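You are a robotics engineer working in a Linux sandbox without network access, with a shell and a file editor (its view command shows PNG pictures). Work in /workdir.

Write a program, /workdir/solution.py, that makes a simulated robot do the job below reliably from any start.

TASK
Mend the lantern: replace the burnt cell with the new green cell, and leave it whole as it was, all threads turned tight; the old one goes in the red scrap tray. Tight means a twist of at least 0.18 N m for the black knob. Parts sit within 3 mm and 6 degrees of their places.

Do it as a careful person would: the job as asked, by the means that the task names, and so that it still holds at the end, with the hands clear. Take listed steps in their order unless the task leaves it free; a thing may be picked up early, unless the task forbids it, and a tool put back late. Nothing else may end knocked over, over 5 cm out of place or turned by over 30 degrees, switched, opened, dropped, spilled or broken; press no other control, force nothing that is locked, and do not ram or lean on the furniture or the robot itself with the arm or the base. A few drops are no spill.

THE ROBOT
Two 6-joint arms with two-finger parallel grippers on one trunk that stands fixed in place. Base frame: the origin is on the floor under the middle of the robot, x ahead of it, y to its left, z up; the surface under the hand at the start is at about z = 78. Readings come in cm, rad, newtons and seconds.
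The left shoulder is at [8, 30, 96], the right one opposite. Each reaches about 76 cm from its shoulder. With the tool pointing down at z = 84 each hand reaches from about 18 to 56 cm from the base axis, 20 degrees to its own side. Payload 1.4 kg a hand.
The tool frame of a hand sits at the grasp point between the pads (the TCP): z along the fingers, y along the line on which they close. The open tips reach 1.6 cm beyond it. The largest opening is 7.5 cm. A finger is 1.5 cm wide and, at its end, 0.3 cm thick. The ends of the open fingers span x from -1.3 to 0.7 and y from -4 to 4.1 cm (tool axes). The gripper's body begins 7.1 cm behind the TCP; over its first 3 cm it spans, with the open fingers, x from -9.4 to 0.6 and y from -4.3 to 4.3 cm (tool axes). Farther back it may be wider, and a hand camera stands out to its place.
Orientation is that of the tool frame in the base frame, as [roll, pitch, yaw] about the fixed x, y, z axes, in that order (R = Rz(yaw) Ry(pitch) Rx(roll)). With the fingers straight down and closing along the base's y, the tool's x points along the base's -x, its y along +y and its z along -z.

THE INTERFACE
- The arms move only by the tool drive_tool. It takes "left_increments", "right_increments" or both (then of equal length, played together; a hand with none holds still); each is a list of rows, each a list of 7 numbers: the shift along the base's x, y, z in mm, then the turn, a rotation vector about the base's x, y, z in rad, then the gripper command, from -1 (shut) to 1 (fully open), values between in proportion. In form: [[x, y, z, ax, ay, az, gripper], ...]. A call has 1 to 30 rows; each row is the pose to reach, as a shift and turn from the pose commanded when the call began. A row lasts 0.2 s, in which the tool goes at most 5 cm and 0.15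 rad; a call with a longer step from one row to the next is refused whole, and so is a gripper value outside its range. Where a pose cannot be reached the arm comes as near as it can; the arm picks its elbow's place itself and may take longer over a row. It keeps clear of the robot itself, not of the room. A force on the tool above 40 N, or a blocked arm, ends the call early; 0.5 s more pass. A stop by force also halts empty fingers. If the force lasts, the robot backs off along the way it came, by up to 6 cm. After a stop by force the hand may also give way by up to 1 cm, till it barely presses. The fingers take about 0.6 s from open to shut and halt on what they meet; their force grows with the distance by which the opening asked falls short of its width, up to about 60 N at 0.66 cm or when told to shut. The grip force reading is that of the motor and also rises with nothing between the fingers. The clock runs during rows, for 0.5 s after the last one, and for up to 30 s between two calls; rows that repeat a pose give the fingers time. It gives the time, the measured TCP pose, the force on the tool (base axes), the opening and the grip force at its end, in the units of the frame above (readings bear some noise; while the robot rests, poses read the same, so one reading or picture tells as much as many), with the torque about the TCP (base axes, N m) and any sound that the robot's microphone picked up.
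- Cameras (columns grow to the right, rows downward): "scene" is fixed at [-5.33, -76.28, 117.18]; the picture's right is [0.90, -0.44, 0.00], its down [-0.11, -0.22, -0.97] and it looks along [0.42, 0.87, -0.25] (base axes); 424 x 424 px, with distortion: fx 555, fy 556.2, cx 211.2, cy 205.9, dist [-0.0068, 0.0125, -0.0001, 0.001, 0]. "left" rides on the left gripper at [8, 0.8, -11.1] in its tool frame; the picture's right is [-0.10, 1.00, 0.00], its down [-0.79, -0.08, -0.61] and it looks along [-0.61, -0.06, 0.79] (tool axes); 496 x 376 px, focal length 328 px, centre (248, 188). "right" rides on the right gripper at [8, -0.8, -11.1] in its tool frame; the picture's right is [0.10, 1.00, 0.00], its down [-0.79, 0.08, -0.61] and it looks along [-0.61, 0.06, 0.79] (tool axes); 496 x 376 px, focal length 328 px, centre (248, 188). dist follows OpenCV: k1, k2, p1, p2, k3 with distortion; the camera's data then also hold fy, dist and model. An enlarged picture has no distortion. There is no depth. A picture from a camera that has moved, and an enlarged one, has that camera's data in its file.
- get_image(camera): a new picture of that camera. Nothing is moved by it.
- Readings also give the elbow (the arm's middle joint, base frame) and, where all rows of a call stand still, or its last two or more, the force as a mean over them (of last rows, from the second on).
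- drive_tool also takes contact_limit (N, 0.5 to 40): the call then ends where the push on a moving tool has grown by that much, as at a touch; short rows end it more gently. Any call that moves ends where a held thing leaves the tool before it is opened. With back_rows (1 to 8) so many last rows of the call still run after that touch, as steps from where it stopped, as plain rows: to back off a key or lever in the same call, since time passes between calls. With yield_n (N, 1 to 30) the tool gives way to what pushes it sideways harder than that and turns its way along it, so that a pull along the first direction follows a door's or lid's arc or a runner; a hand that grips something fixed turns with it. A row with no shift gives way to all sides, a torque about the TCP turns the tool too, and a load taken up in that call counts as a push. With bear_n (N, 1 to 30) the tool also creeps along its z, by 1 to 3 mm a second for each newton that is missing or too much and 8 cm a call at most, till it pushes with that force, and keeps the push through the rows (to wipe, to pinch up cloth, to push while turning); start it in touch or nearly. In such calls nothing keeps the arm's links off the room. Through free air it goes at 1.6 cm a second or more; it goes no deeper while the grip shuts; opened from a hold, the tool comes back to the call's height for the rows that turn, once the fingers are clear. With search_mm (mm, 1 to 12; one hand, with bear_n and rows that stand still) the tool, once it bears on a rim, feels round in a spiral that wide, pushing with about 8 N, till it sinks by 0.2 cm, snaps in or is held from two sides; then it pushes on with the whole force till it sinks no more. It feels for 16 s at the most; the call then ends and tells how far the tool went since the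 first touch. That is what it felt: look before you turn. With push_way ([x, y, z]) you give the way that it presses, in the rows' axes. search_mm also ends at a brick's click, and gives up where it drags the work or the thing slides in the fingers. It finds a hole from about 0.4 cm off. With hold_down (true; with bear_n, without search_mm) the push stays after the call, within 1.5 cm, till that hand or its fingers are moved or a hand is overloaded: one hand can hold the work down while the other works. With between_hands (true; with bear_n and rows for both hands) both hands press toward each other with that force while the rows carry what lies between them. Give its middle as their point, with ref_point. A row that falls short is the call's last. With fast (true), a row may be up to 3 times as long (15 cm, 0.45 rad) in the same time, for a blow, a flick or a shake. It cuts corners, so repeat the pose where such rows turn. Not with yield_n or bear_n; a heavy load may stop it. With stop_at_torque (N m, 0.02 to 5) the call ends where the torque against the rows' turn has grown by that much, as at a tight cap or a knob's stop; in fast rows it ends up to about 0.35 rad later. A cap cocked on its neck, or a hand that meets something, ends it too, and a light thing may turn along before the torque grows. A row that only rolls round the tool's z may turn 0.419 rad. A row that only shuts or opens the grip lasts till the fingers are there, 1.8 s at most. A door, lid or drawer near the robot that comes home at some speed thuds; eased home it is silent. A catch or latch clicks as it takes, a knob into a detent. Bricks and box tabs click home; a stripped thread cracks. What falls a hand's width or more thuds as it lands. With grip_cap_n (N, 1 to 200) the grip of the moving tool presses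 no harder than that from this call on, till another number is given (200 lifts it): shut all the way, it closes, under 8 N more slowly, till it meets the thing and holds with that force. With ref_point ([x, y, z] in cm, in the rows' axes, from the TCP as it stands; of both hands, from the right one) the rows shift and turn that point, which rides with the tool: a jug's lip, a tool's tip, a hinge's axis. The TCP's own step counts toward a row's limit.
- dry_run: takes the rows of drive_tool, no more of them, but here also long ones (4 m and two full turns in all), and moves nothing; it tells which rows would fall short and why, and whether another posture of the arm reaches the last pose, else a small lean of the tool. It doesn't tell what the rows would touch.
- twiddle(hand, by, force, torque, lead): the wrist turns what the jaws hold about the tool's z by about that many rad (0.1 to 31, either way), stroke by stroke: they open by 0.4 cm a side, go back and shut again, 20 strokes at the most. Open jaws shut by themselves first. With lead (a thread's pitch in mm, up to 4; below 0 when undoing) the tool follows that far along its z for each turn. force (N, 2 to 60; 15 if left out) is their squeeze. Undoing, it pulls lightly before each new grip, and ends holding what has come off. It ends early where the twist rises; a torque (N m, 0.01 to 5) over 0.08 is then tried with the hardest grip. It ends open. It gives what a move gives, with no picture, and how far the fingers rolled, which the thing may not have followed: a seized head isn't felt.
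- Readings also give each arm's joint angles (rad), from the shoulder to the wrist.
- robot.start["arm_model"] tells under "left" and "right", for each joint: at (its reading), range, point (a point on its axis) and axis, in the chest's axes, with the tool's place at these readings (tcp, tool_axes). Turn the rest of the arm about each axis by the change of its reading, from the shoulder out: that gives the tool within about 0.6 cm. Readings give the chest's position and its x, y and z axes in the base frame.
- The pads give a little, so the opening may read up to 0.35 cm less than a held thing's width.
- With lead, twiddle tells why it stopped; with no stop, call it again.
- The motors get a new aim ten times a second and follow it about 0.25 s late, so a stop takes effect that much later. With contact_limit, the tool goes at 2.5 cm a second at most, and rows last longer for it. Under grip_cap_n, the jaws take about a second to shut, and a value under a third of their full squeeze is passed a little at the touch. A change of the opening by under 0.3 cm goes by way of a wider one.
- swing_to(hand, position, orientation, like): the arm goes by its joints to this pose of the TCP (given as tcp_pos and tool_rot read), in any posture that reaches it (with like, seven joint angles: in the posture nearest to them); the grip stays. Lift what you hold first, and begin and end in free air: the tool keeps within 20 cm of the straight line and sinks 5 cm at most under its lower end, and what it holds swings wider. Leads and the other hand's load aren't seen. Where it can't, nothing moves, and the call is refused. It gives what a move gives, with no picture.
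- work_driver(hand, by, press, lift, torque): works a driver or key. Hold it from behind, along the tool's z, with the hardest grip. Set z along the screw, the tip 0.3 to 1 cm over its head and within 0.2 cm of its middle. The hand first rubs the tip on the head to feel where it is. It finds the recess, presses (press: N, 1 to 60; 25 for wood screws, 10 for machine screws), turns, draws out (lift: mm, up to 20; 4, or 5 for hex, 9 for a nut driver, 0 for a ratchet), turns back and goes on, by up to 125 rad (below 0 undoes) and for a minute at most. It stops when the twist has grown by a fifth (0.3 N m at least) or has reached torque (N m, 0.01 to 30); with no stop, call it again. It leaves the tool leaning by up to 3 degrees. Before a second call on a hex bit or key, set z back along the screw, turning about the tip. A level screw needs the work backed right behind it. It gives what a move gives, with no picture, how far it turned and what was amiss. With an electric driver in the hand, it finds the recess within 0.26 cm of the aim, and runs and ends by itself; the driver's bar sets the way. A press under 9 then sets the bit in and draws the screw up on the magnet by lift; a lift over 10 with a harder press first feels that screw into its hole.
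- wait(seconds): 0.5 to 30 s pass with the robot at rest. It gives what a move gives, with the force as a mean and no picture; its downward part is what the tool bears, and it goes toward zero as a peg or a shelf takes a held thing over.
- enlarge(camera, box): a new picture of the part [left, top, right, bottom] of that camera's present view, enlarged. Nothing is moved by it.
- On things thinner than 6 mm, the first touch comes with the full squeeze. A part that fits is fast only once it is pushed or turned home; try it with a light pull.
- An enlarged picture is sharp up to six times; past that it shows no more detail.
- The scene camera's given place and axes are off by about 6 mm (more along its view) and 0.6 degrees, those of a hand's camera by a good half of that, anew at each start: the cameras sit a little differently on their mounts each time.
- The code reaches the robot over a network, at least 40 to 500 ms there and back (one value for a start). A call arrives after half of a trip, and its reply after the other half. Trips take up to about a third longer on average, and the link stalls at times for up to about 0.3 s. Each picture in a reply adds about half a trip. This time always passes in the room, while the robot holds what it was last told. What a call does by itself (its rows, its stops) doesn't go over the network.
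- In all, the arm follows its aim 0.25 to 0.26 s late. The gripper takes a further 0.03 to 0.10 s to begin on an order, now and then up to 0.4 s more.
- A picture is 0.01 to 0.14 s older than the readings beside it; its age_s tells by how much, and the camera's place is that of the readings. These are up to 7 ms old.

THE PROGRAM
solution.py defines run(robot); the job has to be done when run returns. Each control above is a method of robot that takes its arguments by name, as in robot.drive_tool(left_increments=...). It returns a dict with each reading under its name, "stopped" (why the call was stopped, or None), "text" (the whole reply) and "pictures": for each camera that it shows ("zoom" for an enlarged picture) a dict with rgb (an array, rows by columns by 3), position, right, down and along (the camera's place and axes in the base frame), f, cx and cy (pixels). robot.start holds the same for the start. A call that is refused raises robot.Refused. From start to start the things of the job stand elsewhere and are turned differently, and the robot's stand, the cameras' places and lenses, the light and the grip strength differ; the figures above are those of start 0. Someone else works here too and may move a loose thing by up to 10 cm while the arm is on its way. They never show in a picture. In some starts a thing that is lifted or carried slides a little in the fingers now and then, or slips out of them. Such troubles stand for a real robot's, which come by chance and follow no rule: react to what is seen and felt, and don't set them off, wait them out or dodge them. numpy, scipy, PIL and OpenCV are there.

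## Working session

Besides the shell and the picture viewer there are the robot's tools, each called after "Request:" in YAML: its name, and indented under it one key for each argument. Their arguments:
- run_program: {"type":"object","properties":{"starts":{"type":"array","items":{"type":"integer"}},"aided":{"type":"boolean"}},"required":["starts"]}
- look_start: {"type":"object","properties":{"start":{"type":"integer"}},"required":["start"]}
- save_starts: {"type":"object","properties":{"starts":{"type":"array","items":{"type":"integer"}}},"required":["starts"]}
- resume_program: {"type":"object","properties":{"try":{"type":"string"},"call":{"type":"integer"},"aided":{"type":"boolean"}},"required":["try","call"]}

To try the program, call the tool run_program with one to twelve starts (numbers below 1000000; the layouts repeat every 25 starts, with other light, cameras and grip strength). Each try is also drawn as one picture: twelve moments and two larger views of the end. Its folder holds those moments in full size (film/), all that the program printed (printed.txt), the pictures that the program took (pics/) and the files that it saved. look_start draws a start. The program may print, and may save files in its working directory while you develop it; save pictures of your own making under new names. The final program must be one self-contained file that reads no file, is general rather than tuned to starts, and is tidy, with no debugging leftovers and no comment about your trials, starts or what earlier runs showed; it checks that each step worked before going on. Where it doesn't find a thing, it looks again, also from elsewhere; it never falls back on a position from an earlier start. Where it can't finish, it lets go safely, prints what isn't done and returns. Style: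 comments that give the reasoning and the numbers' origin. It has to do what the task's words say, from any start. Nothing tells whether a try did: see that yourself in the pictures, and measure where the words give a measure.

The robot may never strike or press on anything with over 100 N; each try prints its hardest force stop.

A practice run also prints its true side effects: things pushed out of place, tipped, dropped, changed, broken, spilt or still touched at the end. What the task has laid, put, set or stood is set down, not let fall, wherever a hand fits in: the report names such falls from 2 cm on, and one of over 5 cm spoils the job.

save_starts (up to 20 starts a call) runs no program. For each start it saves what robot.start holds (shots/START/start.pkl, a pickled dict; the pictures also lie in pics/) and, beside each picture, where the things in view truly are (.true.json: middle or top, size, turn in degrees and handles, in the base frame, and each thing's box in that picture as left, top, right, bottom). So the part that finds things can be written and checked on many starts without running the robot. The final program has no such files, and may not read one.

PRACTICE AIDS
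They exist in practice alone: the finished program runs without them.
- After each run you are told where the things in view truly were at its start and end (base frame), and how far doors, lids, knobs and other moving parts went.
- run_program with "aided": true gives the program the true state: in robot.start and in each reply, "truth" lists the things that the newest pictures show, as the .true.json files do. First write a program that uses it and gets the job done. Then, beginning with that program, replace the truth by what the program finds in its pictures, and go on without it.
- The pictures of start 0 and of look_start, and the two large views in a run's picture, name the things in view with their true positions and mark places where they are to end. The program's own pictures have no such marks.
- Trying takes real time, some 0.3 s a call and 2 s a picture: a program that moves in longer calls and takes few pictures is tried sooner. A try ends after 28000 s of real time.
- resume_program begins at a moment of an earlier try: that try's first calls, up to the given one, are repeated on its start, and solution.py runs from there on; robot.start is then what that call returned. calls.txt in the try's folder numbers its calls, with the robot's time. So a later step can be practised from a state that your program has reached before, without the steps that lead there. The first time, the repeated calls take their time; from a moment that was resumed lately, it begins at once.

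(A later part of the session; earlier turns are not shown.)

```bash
                    for foot in view.search(thing, BOARD_Z, spots(1.4 * margin), margin)]
            for pose, share in sorted(fits, key=lambda fit: -fit[1])[:2]:
                if share > 0.65 and self.face(thing.placed(pose), (25, -25, 45, -45, 0)):
                    pose, share = self.hand.look().fit(thing.placed(pose), others, (doubt, doubt, doubt / 2, 2 * doubt, 2 * doubt))
                    if share > 0.7:
                        return pose
        raise Trouble(f"the {thing.name} cannot be found")

    def find_part(self, part):
        first = heading(part.pose.p - self.hand.shoulder) if part.pose else -22
        part.where = "lost"
        part.pose, part.where = self.find(part, 1.0, first), "board"

    def see_lantern(self, doubt, learn=False, view=None, without=None):
        """Updates the lantern's pose, which is in doubt by so many cm. Returns the picture."""
        view, lantern = view or self.hand.look(), self.lantern(without)
        middle = 9.0 if self.tower.where == "lantern" else 5.0
        tilt = 1 + 2 * doubt if learn else 0.5
        pose, share = view.fit(lantern.placed(upright(self.body, middle)), self.loose() + self.cells(),
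                               (doubt, doubt, max(0.3, doubt / 2), tilt, tilt))
        if share < SEEN:
            raise Trouble("the lantern isn't where it was")
        self.body = self.hand.learn_upright(view, pose, middle) if learn else pose
        return view

    def see_part(self, part, doubt):
        if part.where == "lantern":
            return self.see_lantern(doubt)
        view = self.hand.look()
        pose, share = view.fit(part.placed(Pose(part.pose.p)), self.around(part), (doubt, doubt, max(0.3, doubt / 2), 0.7, 0.7))
        if share < SEEN:
            part.where = "lost"
            raise Trouble(f"the {part.name} isn't where it was")
        part.pose = pose

    def see_held(self, view=None):
        """Measures how the part sits in the fingers. It is midway between them, but may slide and swing."""
        hand, part = self.hand, self.held
        if abs(hand.gap - part.width) > 0.6:
            raise Trouble(f"the {part.name} has left the fingers")
        tool, pose = hand.tool(), self.pose(part)
        view = view or hand.look(pose(UP * part.height / 2), max(part.radius, part.height / 2) + 1.5)
        for spread in ((0.2, 0.03, 0.2, 1.5, 0.3), (0.7, 0.03, 0.7, 8, 0.3)):
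            found, share = view.fit(part.placed(pose), [], spread, tool.R[:, 1])
            if share > SEEN:
                self.in_hand = tool.inv() @ found
                return

    def seat_miss(self, part, view):
        """By how much (cm) a part on the lantern stands higher than its seat; None if it isn't there."""
        seat = self.body @ Pose(part.seat)
        pose, share = view.fit(part.placed(self.pose(part)), self.around(part), (0.07, 0.07, 0.4, 1, 1))
        return seat.inv()(pose.p)[2] if share > 0.45 else None

    def see_button(self, view):
        """Turns the lantern's frame to its button, if that shows: a dark spot on the green wall."""
        facing = heading(self.body.inv()(view.pose.p))
        angles = facing + np.arange(-84, 85, 2.0)
        ring = self.body([turn(a) @ BUTTON for a in angles])
        dull = -view.value("green", ring)
        # The button is 20 degrees wide; it is set against the wall on both its sides.
        score = np.array([dull[k - 3:k + 4].mean() - max(dull[k - 9:k - 6].mean(), dull[k + 7:k + 10].mean())
                          for k in range(9, len(angles) - 9)]) * view.shows(view.project(ring[9:-9]))
        if score.max() < 0.15:
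            return False
        self.turn_frame(np.mean(angles[9:-9][score > 0.8 * score.max()]))
        return True

    def turn_frame(self, degrees):
        self.body = self.body @ Pose(R=turn(degrees))

    def see_wells(self):
        """Finds the line of the two cells, and which of them is burnt: the one whose top isn't green."""
        self.face(self.lantern(), (0, 25, -25))
        self.hand.doubt_spot(0.5)
        self.see_lantern(0.8, learn=True)
        view = self.see_lantern(0.2, view=self.hand.look(self.body(UP * 5), 4.5))
        lantern = self.lantern()

        def pair(degrees):
            return [Thing("cell", ANY_CELL, self.body @ Pose(turn(degrees + k) @ WELL)) for k in (0, 180)]

        def score(degrees):
            a, b = pair(degrees)
            points, normals, looks = map(np.concatenate, zip(view.outline(a, [lantern, b], True),
                                                             view.outline(b, [lantern, a], True)))
            return view.match(points[None], normals[None], looks, 0.12)[0]

        best = max(range(0, 180, 4), key=score)
        rim = [turn(a) @ [0.72, 0, 6.4] for a in range(0, 360, 20)]
        green = [np.median(view.value("green", cell.pose(rim))) for cell in pair(best)]
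        if score(best) < 0.55 or abs(green[0] - green[1]) < 0.08:
            raise Trouble("the burnt cell cannot be told from the good one")
        return best + 180 * int(np.argmin(green))

    def see_tray(self, view):
        """Notes the tray's inside, if it shows: the places that look red both at its foot and at its rim."""
        red = (view.maps["red"] > 0.45) & (view.covered == 0)
        red = cv2.morphologyEx(red.astype(np.uint8), cv2.MORPH_OPEN, np.ones((5, 5), np.uint8))
        if not red.any():
            return False
        # The fingers may cut it in pieces, which are joined again.
        _, groups, stats, _ = cv2.connectedComponentsWithStats(cv2.dilate(red, np.ones((61, 61), np.uint8)))
        largest = 1 + np.argmax(stats[1:, cv2.CC_STAT_AREA])
        shape = np.zeros_like(red)
        cv2.fillConvexPoly(shape, cv2.convexHull(cv2.findNonZero(red * (groups == largest))), 1)
        places = spots(0.5)
        inside = np.ones(len(places), bool)
        for z in (BOARD_Z, BOARD_Z + TRAY_RIM):
            uv = view.project(np.c_[places, np.full(len(places), z)])
            inside &= (view.sample(shape, uv[None])[0] > 0) & (np.abs(uv - [view.w / 2, view.h / 2]) < [view.w / 2, view.h / 2]).all(1)
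        depth = 0.5 * cv2.distanceTransform(inside.reshape(len(set(places[:, 0])), -1).astype(np.uint8), cv2.DIST_L2, 5).ravel()
        if not 4 < depth.max() < 8:  # the whole tray gives 6
            return False
        self.tray = np.c_[places, depth][depth > 0]
        return True

    def find_tray(self):
        if not any(self.see_tray(view) for view in self.lookouts(-58)):
            raise Trouble("the scrap tray cannot be found")

    def see_board(self, view):
        """Notes where the board is bare: as grey as most of it, and not much darker."""
        places = np.c_[spots(1), np.full(len(self.bare), BOARD_Z)]
        shown = view.shows(view.project(places))
        near = shown & (np.abs(places - self.body.p)[:, :2] < [9, 30]).all(1)
        if near.sum() > 150:
            green, red, dark = (values - np.median(values[near]) for values in
                                (view.value(look, places) for look in ("green", "red", "dark")))
            self.bare |= shown & (np.abs(green) < 0.06) & (np.abs(red) < 0.06) & (dark < 0.22)


# ------------------------------------------------------------------------------------------------
# Handling: taking, setting down, threading on, and turning the knob.
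# ------------------------------------------------------------------------------------------------

STAND_OFF = np.array([5.0, 4.0])  # back and up from a grip: the fingers are clear and the camera sees it all
YAWS = (0, 15, -15, 30, -30, 45, -45, 60, -60, 80, -80)
LEANS = (30, 36, 42, 48, 54)  # the more the tool leans, the farther it reaches: from 60 to 70 cm


class Handling(Bench):
    def pinch(self, point, yaw, lean):
        """Tool pose for a grip with the fingertips level with a point on a round thing's axis."""
        return backed(self.hand.aimed(point, yaw, lean), 0.35, 0)  # the middle of the pads lies ahead of the tips

    def carrying(self, foot, yaw):
        """Tool pose with the held part upright and its foot there."""
        tool = self.hand.aimed(foot, yaw, self.lean, self.in_hand.p)
        return tool.turned(rot(swing((tool @ self.in_hand).axis, UP)), foot)

    def room(self, part, foot, yaw, lean):
        """How much room the open hand has at a part that stands there; below 0 if it is out of reach."""
        grip = self.pinch(foot + UP * part.grip, yaw, lean)
        tools = [backed(grip, *STAND_OFF * share) for share in (0, 0.5, 1)]
        things = self.loose(part) if part.where == "lantern" else self.around(part)
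        room = min(self.gaps(tool, things, min(7.5, part.width + 2.5))[:-1].min(initial=ROOM) for tool in tools)
        return room if self.hand.reaches(*tools, backed(grip, 0, 1.5)) else -1.0

    def way_in(self, part, foot, leans):
        """The least lean and yaw at which the hand gets at a part."""
        for need in (1.5, 0.4):
            for lean, yaw in product(leans, YAWS):
                if self.room(part, foot, yaw, lean) > need:
                    return yaw, lean
        raise Trouble(f"the hand cannot get at the {part.name}")

    def facing_well(self):
        """The yaw at which the rod is straight behind the burnt cell's well, between the fingers."""
        well = self.body(self.burnt.seat)
        return wrap(heading(self.body(UP * WELL[2]) - well) - heading(well - self.hand.shoulder))

    def close_on(self, part):
        hand = self.hand
        pose = self.pose(part)
        hand.shut(part.force)
        if abs(hand.gap - part.width) > 0.5:
            raise Trouble(f"the fingers missed the {part.name}")
        self.hold(part, pose)

    def hold(self, part, pose):
        """Notes a part as held: the closing fingers have centred it and stood it square to them."""
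        tool = self.hand.tool()
        self.in_hand = tool.inv() @ Pose(pose.p)
        self.in_hand = Pose(self.in_hand.p * [1, 0, 1], rot(swing(UP, unit(self.in_hand.axis * [1, 0, 1]))))
        self.held, self.lean, part.where = part, angle(tool.axis, -UP), "hand"

    def take(self, part, yaw, lean):
        """Grips a part, looking again on the way in, and lifts it clear."""
        hand = self.hand

        def grip(share):
            return backed(self.pinch(self.pose(part)(UP * part.grip), yaw, lean), *STAND_OFF * share)

        hand.open(min(7.5, part.width + 2.5))
        self.travel(grip(1))
        self.see_part(part, 1.0)
        hand.go(grip(0.7), grip(0.25), step=1.5)
        self.see_part(part, 0.3)
        hand.settle(grip(0))
        inside = part.where == "lantern"
        self.close_on(part)
        self.lift(part, inside)

    def lift(self, part, inside):
        hand, tool = self.hand, self.hand.tool()
        if not inside:
            hand.go(backed(tool, 0, 1.2), backed(tool, 3, 4), step=1.0)
        else:
            clear = max(part.mouth, ROD_TOP * (not part.seat[:2].any())) + 1.3
            up = backed(tool, 0, clear - self.body.inv()(self.pose(part).p)[2])
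            hand.go(backed(tool, 0, 0.8), step=0.4, rest=0)
            hand.go(up, step=1.0)
            hand.go(backed(up, 4, 0), step=1.5)
        self.see_held()

    def lower(self, goal, slack=0.6):
        """Goes down to a pose and on, till the arm stays 3 mm above its aim: then the load is borne."""
        hand = self.hand
        for depth in (slack, slack + 0.5, slack + 1.0):
            hand.go(goal.shifted(-UP * depth), step=0.4, press=0.5)
            if hand.tool().p[2] > goal.p[2] - depth + 0.3:
                return
        raise Trouble("nothing bears the load where it should")

    def let_go(self, where):
        """Opens the fingers without a jerk and backs them out."""
        hand, part = self.hand, self.held
        hand.relax()
        part.pose = self.pose(part)
        hand.open(min(7.5, part.width + 2.5))
        part.where, self.held = where, None
        hand.go(backed(hand.tool(), *STAND_OFF), step=1.5)

    def set_down(self, foot, yaw, where):
        goal = self.carrying(foot, yaw)
        self.travel(backed(goal, 2, 4.5))
        self.see_held()
        goal = self.carrying(foot, yaw)
        self.hand.go(backed(goal, 0, 1.5), step=1.5)
        self.lower(goal)
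        self.let_go(where)

    def park(self):
        """Stands the held part on bare board, near the lantern but with room for the hand all round."""
        part, places = self.held, spots(1)
        edge = cv2.distanceTransform(self.bare.reshape(len(set(places[:, 0])), -1).astype(np.uint8), cv2.DIST_L2, 5).ravel()
        feet = np.c_[places, np.full(len(places), BOARD_Z)]
        good = (edge > part.radius + 2.5) & (feet[:, 0] < self.body.p[0] + 4)
        for thing in self.around(part):
            good &= thing.distance(feet) > part.radius + (6 if thing.name == "lantern" else 4.5)
        # Small parts go farther out, to leave the near places to the tower. 38 cm is mid reach.
        cost = (np.abs(np.linalg.norm(feet - self.body.p, axis=1) - 12 - 2 * (part is not self.tower) * 3)
                + 0.5 * np.abs(np.linalg.norm((feet - self.hand.shoulder)[:, :2], axis=1) - 38))
        for foot in feet[good][np.argsort(cost[good])][:60]:
            if self.room(part, foot, 0, self.lean) > 1.5:
                self.set_down(foot, 0, "board")
                return self.see_part(part, 0.5)
        raise Trouble(f"there is no room to put the {part.name} down")

    def fetch(self, part, lean):
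        """Takes a part from the board. One that needs more lean than is wanted is brought nearer first."""
        for _ in range(2):
            if part.where == "lost":
                self.find_part(part)
            if part.where == "board":
                self.take(part, *self.way_in(part, part.pose.p, [lean] + [more for more in LEANS if more > lean]))
            if self.lean < lean + 4:
                return
            self.park()
        raise Trouble(f"the {part.name} cannot be taken as it is needed")

    def foot_height(self):
        return self.body.inv()(self.pose(self.held).p)[2]

    def line_up(self, part, yaw, nudge):
        """Brings the held part's foot over its hole. Returns the tool's pose for any height of that foot."""
        hand = self.hand
        hover = max(part.mouth, ROD_TOP * (not part.seat[:2].any())) + 0.8

        def over(height):
            point = self.body(at(part.seat, part.mouth))
            return backed(self.carrying(point + UP * (height - part.mouth), yaw), -nudge, 0)

        # From 6 cm back the body shows under the part, and its size tells its distance.
        self.travel(backed(over(hover), 6, 0.5))
        self.see_held()
        self.see_lantern(1.0)
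        hand.go(backed(over(hover), 3, 0.3), step=1.5)
        self.see_lantern(0.25)
        hand.go(over(hover), step=1.0)
        self.see_lantern(0.1)
        hand.settle(over(hover), 0.08, 3)
        return over

    def insert(self, part, yaw):
        """Lowers the held part into its seat. Distance is what one camera tells worst, so a miss is tried again
        nearer and farther, in steps as wide as the hole's chamfer."""
        hand = self.hand
        for nudge in (0, 0.2, -0.2, 0.4, -0.4):
            over = self.line_up(part, yaw, nudge)
            hand.go(over(part.mouth + 0.4), step=0.7, rest=1)
            hand.go(over(part.mouth - 1.3), step=0.3, press=0.5)
            self.see_lantern(0.3)
            if self.foot_height() < part.mouth - 0.75:
                hand.go(over(part.seat[2] + 0.8), step=0.7, press=0.5)
                return self.lower(over(part.seat[2]))
            self.lift(part, True)
        raise Trouble(f"the {part.name} doesn't go in")

    # Turning about the lantern's axis

    def plan_strokes(self):
        """The lean at which the hand swings farthest round the knob; a small one is preferred."""
        hand, top = self.hand, self.body(UP * 15.5)
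        self.span = 0
        for lean in (15, 20, 25, 30, 35):
            span = 100
            for side in (-1, 1):
                q = hand.posture
                for yaw in range(0, 105, 5):
                    q, spare = hand.motors(self.pinch(top, side * yaw, lean), q)
                    if spare < 0.1:
                        span = min(span, yaw - 5)
                        break
            if span > self.span + 5:
                self.span, self.knob.lean = span, lean
        if self.span < 25:
            raise Trouble("the lantern is out of reach")

    def on_axis(self, height, yaw):
        return self.pinch(self.body(UP * height), yaw, self.knob.lean)

    def knob_level(self):
        return self.knob.seat[2] + self.rise + self.knob.grip

    def yaw(self):
        return wrap(heading(ahead(self.hand.tool())) - heading(self.body.p - self.hand.shoulder))

    def swing(self, height, yaw, step, **options):
        """Swings the hand round the lantern's axis, at so many degrees a row."""
        start = self.yaw()
        n = int(abs(yaw - start) / step) + 1
        shares = np.r_[np.arange(n) / n, 1 - 0.3 / n, 1] if n > 1 else [1]
        return self.hand.follow([self.on_axis(height, start + (yaw - start) * s) for s in shares], **options)

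    def straddle(self, height):
        """Brings the open fingers to either side of the lantern's axis."""
        hand = self.hand
        hand.open(5.5)
        self.travel(backed(self.on_axis(height, 0), *STAND_OFF))
        hand.doubt_spot(1.0)
        self.see_lantern(1.0, learn=True)
        hand.go(self.on_axis(height, 0), step=1.5)

    def regrip(self, height, yaw, width, force):
        """With the open fingers on the axis: swings to a yaw, looks, and grips. Returns the picture."""
        hand = self.hand
        self.swing(height, yaw, 12, fast=True)
        hand.doubt_spot(0.3)
        view = self.see_lantern(0.6, learn=True)
        hand.settle(self.on_axis(height, yaw))
        hand.shut(force)
        if abs(hand.gap - width) > 0.5:
            raise Trouble("the fingers missed their hold on the lantern")
        return view

    def release(self):
        self.hand.relax()
        self.hand.open(5.5)

    def shift_lantern(self, degrees, place):
        """Lifts the lantern by its knob or its rod, turns it, and stands it at a place."""
        hand = self.hand
        height, width = (self.knob_level(), self.knob.width) if self.knob.where == "lantern" else (11.3, 0.5)
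        degrees = np.clip(degrees, -2 * self.span, 2 * self.span)
        self.straddle(height)
        self.regrip(height, -degrees / 2, width, 40)
        start, n = self.body, int(abs(degrees) / 6) + 4
        hand.go(self.on_axis(height + 1.1, -degrees / 2), step=0.5)
        path = []
        for share in np.arange(1, n + 1) / n:
            self.body = start.shifted(at(place - start.p, 0) * share)
            path.append(self.on_axis(height + 1.1, degrees * (share - 0.5)))
        self.turn_frame(degrees + heading(place - hand.shoulder) - heading(start.p - hand.shoulder))
        hand.follow(path)
        self.lower(self.on_axis(height, degrees / 2), 0.5)
        self.release()
        self.swing(height, 0, 12, fast=True)
        hand.go(backed(hand.tool(), *STAND_OFF))
        hand.doubt_spot(3.0)
        self.see_lantern(1.0, learn=True)

    def knob_comes_off(self):
        """With the knob gripped: lifts it by 1 cm, and sees whether the lantern stays behind."""
        hand, yaw = self.hand, self.yaw()
        hand.go(self.on_axis(self.knob_level() + 1.0, yaw), step=0.4)
        view, knob = hand.look(), hand.tool() @ self.in_hand
        # One fit starts from the lantern on the board, one from the lantern hanging on the knob.
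        pose, _ = max((view.fit(self.lantern(self.knob).placed(self.body.raised(h)), [self.knob.placed(knob)],
                                (0.3, 0.3, 0.4, 1.5, 1.5)) for h in (0, 0.9)), key=lambda fit: fit[1])
        return pose.inv()(knob.p)[2] > ROD_TOP + 0.05


# ------------------------------------------------------------------------------------------------
# The job. Each step starts from whatever state the parts are in, so it can be done again.
# ------------------------------------------------------------------------------------------------

# Grip and downward press (N) while turning the knob. Only its friction on the board holds the body:
# about 0.02 N m for each N, so the press is what lets the knob be loosened and tightened.
EASY, HARD = (40, 18), (60, 27)
# Readings of the twist (N m). The joints' friction gives 0.13 on a free thread, so TIGHT is a true 0.3.
SNUG, TIGHT = 0.26, 0.45


class Job(Handling):
    def __init__(self, robot):
        super().__init__(robot)
        self.robot, self.home, self.span, self.turns = robot, None, 0, 0.0

    def get_ready(self):
        """Takes the idle right hand away from the tray, and lifts the left one over the lantern's height."""
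        right = Hand(self.robot, "right", self.robot.start)
        right.go(right.aimed(right.tool().p + [-3, 0, 8], 0, 12), right.aimed(right.tool().p + [-14, -7, 12], 0, 15))
        hand = self.hand
        self.mount_known = hand.learn_mount(hand.look())
        hand.go(hand.aimed(hand.tool().p + [-4, 0, 10], 0, 15))

    def survey(self):
        """Finds the lantern, learns the arm's errors from five views of it, and finds the cell and bare board."""
        hand = self.hand
        self.body = None
        self.body = self.find(self.lantern(), 2.5)
        hand.errors[SPOT] = self.body.p[:2]
        hand.doubt_spot(10)
        for yaw, lean, distance in ((0, 20, 32), (-45, 25, 28), (0, 3, 28), (45, 25, 28), (0, 30, 26)):
            tool = self.viewpoint(self.body(UP * 8.5), yaw, lean, distance)
            if hand.reaches(tool):
                self.travel(tool)
                self.mount_known = self.mount_known or hand.learn_mount(hand.look())
                view = self.see_lantern(2.0, learn=True)
        self.see_button(view)
        self.home = self.home or self.body
        self.plan_strokes()
        for view, _ in zip(self.lookouts(15), range(2)):
            self.see_board(view)

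    def locate_cell(self):
        if self.new.where == "lost":
            self.find_part(self.new)

    def unscrew(self):
        hand, knob = self.hand, self.knob
        if knob.where != "lantern":
            return
        self.straddle(self.knob_level())
        force, press = HARD
        while self.turns < 12:
            self.regrip(self.knob_level(), -self.span, knob.width, force)
            hand.follow([self.on_axis(self.knob_level(), -self.span)], press)
            self.swing(self.knob_level(), self.span, 6, press=press, rest=1)
            # While the twist stays high it is the body that turns, not the knob.
            stuck = hand.twist < -SNUG - 0.05
            force, press = HARD if stuck else EASY
            self.turns += self.span / 180
            self.rise = min(self.rise + PITCH * self.span / 180 * (not stuck), 6 * PITCH)
            hand.follow([self.on_axis(self.knob_level(), self.span)], rest=0)
            if self.rise > 5.6 * PITCH:
                self.in_hand = hand.tool().inv() @ self.pose(knob)
                pose = self.pose(knob)
                self.hold(knob, pose)
                knob.where, self.held = "lantern", None
                if self.knob_comes_off():
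                    knob.where, self.held = "hand", knob
                    self.swing(self.knob_level() + 2, self.span, 6, rest=0)
                    self.swing(self.knob_level() + 2, 0, 8)
                    return self.lift(knob, True)
                hand.go(self.on_axis(self.knob_level(), self.span), step=0.4)
            hand.open(5.5)
        raise Trouble("the knob doesn't come off")

    def strip(self, part):
        if part is self.knob:
            self.unscrew()
        elif part.where == "lantern":
            self.take(part, *self.way_in(part, self.pose(part).p, (part.lean, part.lean + 6)))
        if part is self.held:
            self.park()

    def turn_to_burnt_cell(self):
        """Turns the body till the burnt cell is on the hand's side of the rod: only there can it be gripped."""
        for attempt in range(4):
            self.see_button(self.see_lantern(1.0)) if False else None
            well = self.see_wells()
            if self.burnt.seat is None:
                self.burnt.seat = self.new.seat = turn(well) @ WELL
            self.turn_frame(well - heading(self.burnt.seat))
            if abs(self.facing_well()) < 20:
                return
            self.shift_lantern(-self.facing_well(), self.home.p)
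        raise Trouble("the lantern doesn't turn")

    def tray_place(self, lean):
        """The place deepest inside the tray at which the burnt cell can be stood with that lean."""
        for x, y, depth in self.tray[np.argsort(-self.tray[:, 2])][::3]:
            foot = np.array([x, y, BOARD_Z + TRAY_FLOOR])
            grip = self.pinch(foot + UP * self.burnt.grip, 0, lean)
            if depth >= 3 and self.hand.reaches(backed(grip, 0, 1.5), backed(grip, 2, 4.5)):
                return foot
        return None

    def scrap(self):
        cell = self.burnt
        if cell.where == "tray":
            return
        if cell is not self.held:
            self.find_tray()
            lean = next((lean for lean in LEANS if self.tray_place(lean - 2) is not None), LEANS[-1])
            if cell.where == "lantern":
                self.take(cell, self.facing_well(), lean)
            else:
                self.fetch(cell, lean)
        x, y, _ = self.tray[np.argmax(self.tray[:, 2])]
        tray = Thing("tray", [Cone(0, TRAY_RIM, 6, 6, None)], Pose([x, y, BOARD_Z]))
        if not (self.face(tray, (0, 20, -20), [self.lean]) and self.see_tray(self.hand.look())):
            self.find_tray()
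        foot = self.tray_place(self.lean)
        if foot is None:
            self.park()
            raise Trouble("the tray is out of reach")
        self.set_down(foot, 0, "tray")

    def load(self):
        cell = self.new
        if cell.where != "lantern":
            self.fetch(cell, cell.lean)
            self.insert(cell, self.facing_well())
            self.let_go("lantern")
        self.check_seat(cell)

    def check_seat(self, part):
        miss = self.seat_miss(part, self.see_lantern(0.6, without=part))
        if miss is None or miss > 0.25:
            raise Trouble(f"the {part.name} doesn't sit in its place")

    def restore(self):
        """Stands the lantern where and as it stood."""
        for _ in range(3):
            self.face(self.lantern(), (0, 25, -25))
            self.hand.doubt_spot(0.5)
            self.see_button(self.see_lantern(1.0, learn=True))
            off = wrap(heading(self.home.R[:, 0]) - heading(self.body.R[:, 0]))
            if abs(off) < 12 and np.linalg.norm((self.home.p - self.body.p)[:2]) < 2:
                return
            self.shift_lantern(off, self.home.p)

    def mount(self, part):
        if part.where != "lantern":
            self.fetch(part, part.lean)
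            foot = self.body(part.seat)
            part.where = "lantern"
            try:
                yaw = self.way_in(part, foot, [self.lean])[0]
            finally:
                part.where = "hand"
            self.insert(part, yaw)
            self.let_go("lantern")
        self.check_seat(part)

    def start_knob(self):
        """Sets the knob on the rod and turns it on till the thread holds it."""
        hand, knob = self.hand, self.knob
        if knob.where == "lantern":
            return self.straddle(self.knob_level())
        self.fetch(knob, knob.lean)
        self.rise = 6 * PITCH
        for nudge in (0, 0.2, -0.2, 0.35, -0.35):
            over = self.line_up(knob, 0, nudge)
            hand.go(over(knob.mouth - 1.0), step=0.3, press=0.5)
            self.see_lantern(0.2, view=hand.look(self.body(UP * 13), 4.5))
            if self.foot_height() < ROD_TOP - 0.2:
                level = self.knob_level()
                self.swing(level, self.span, 6, press=4)
                self.swing(level, -self.span, 6, press=10)
                hand.relax()
                hand.open(5.5)
                knob.where, self.held = "lantern", None
                return
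            self.lift(knob, True)
        raise Trouble("the knob doesn't go on the rod")

    def screw(self):
        hand, knob = self.hand, self.knob
        self.start_knob()
        snug, turned = False, 0.0
        while turned < 12:
            force, press = HARD if snug else EASY
            view = self.regrip(self.knob_level(), self.span, knob.width, force)
            miss = self.seat_miss(knob, view)
            hand.follow([self.on_axis(self.knob_level(), self.span)], press)
            while self.yaw() > 8 - self.span:
                start = self.yaw()
                if snug:
                    hand.shut(HARD[0]) if force != HARD[0] else None
                    force, press = HARD
                    self.swing(self.knob_level(), max(start - 9, -self.span), 10, press=press)
                    snug = hand.twist > SNUG
                else:
                    done = self.swing(self.knob_level(), -self.span, 6, press=press, rest=1, stop_at_torque=0.25)
                    snug = not done or hand.twist > SNUG
                turned += max(start - self.yaw(), 3) / 360
                self.rise = max(0.0, self.rise - PITCH * (start - self.yaw()) / 360)
                if press == HARD[1] and hand.twist > TIGHT:
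                    self.release()
                    self.rise = 0.0
                    self.swing(self.knob_level(), 0, 12, fast=True)
                    hand.go(backed(hand.tool(), *STAND_OFF))
                    return self.check_seat(knob)
            self.release()
        raise Trouble("the knob doesn't get tight")

    def withdraw(self):
        hand = self.hand
        hand.open(7.5)
        self.travel(hand.aimed(at(hand.shoulder + [22, 0, 0], BOARD_Z + 22), 0, 15))

    def recover(self):
        """After trouble: keeps what is still held, lets go of anything else, and looks where the lantern is."""
        hand = self.hand
        hand.relax()
        if self.held and abs(hand.gap - self.held.width) > 0.6:
            self.held.pose, self.held.where, self.held = self.pose(self.held), "lost", None
        if self.held:
            near = np.linalg.norm((self.pose(self.held).p - self.body.p)[:2]) < 3
            return self.lift(self.held, near)
        hand.open(7.5)
        hand.go(backed(hand.tool(), *STAND_OFF), step=1.5)
        if self.home:
            self.face(self.lantern(), (0, 25, -25))
            hand.doubt_spot(10)
            try:
                self.see_lantern(2.0, learn=True)
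            except Trouble:
                lantern, facing, self.body = self.lantern(), self.body.R, None
                self.body = Pose(self.find(lantern, 1.0).p, facing)
            self.plan_strokes()

    def steps(self):
        return [("get the arms ready", self.get_ready),
                ("find the lantern", self.survey),
                ("find the new cell", self.locate_cell),
                ("take off the knob", lambda: self.strip(self.knob)),
                ("take off the hat", lambda: self.strip(self.hat)),
                ("take off the light tower", lambda: self.strip(self.tower)),
                ("turn the burnt cell to the front", self.turn_to_burnt_cell),
                ("put the burnt cell in the tray", self.scrap),
                ("put in the new cell", self.load),
                ("turn the lantern back", self.restore),
                ("put on the light tower", lambda: self.mount(self.tower)),
                ("put on the hat", lambda: self.mount(self.hat)),
                ("screw the knob tight", self.screw),
                ("stand the lantern as it stood", self.restore),
                ("take the hand away", self.withdraw)]

    def attempt(self, step):
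        for tries in range(4):
            try:
                if tries:
                    self.recover()
                return step()
            except (Trouble, self.robot.Refused) as trouble:
                last = trouble
        raise Trouble(last)


def run(robot):
    job = Job(robot)
    steps = job.steps()
    for done, (name, step) in enumerate(steps):
        try:
            job.attempt(step)
        except Trouble as trouble:
            print(f"Gave up: {trouble}. Not done: {', '.join(name for name, _ in steps[done:])}.")
            return
    print("The lantern is mended.")
E
```

```text
(no output)
```

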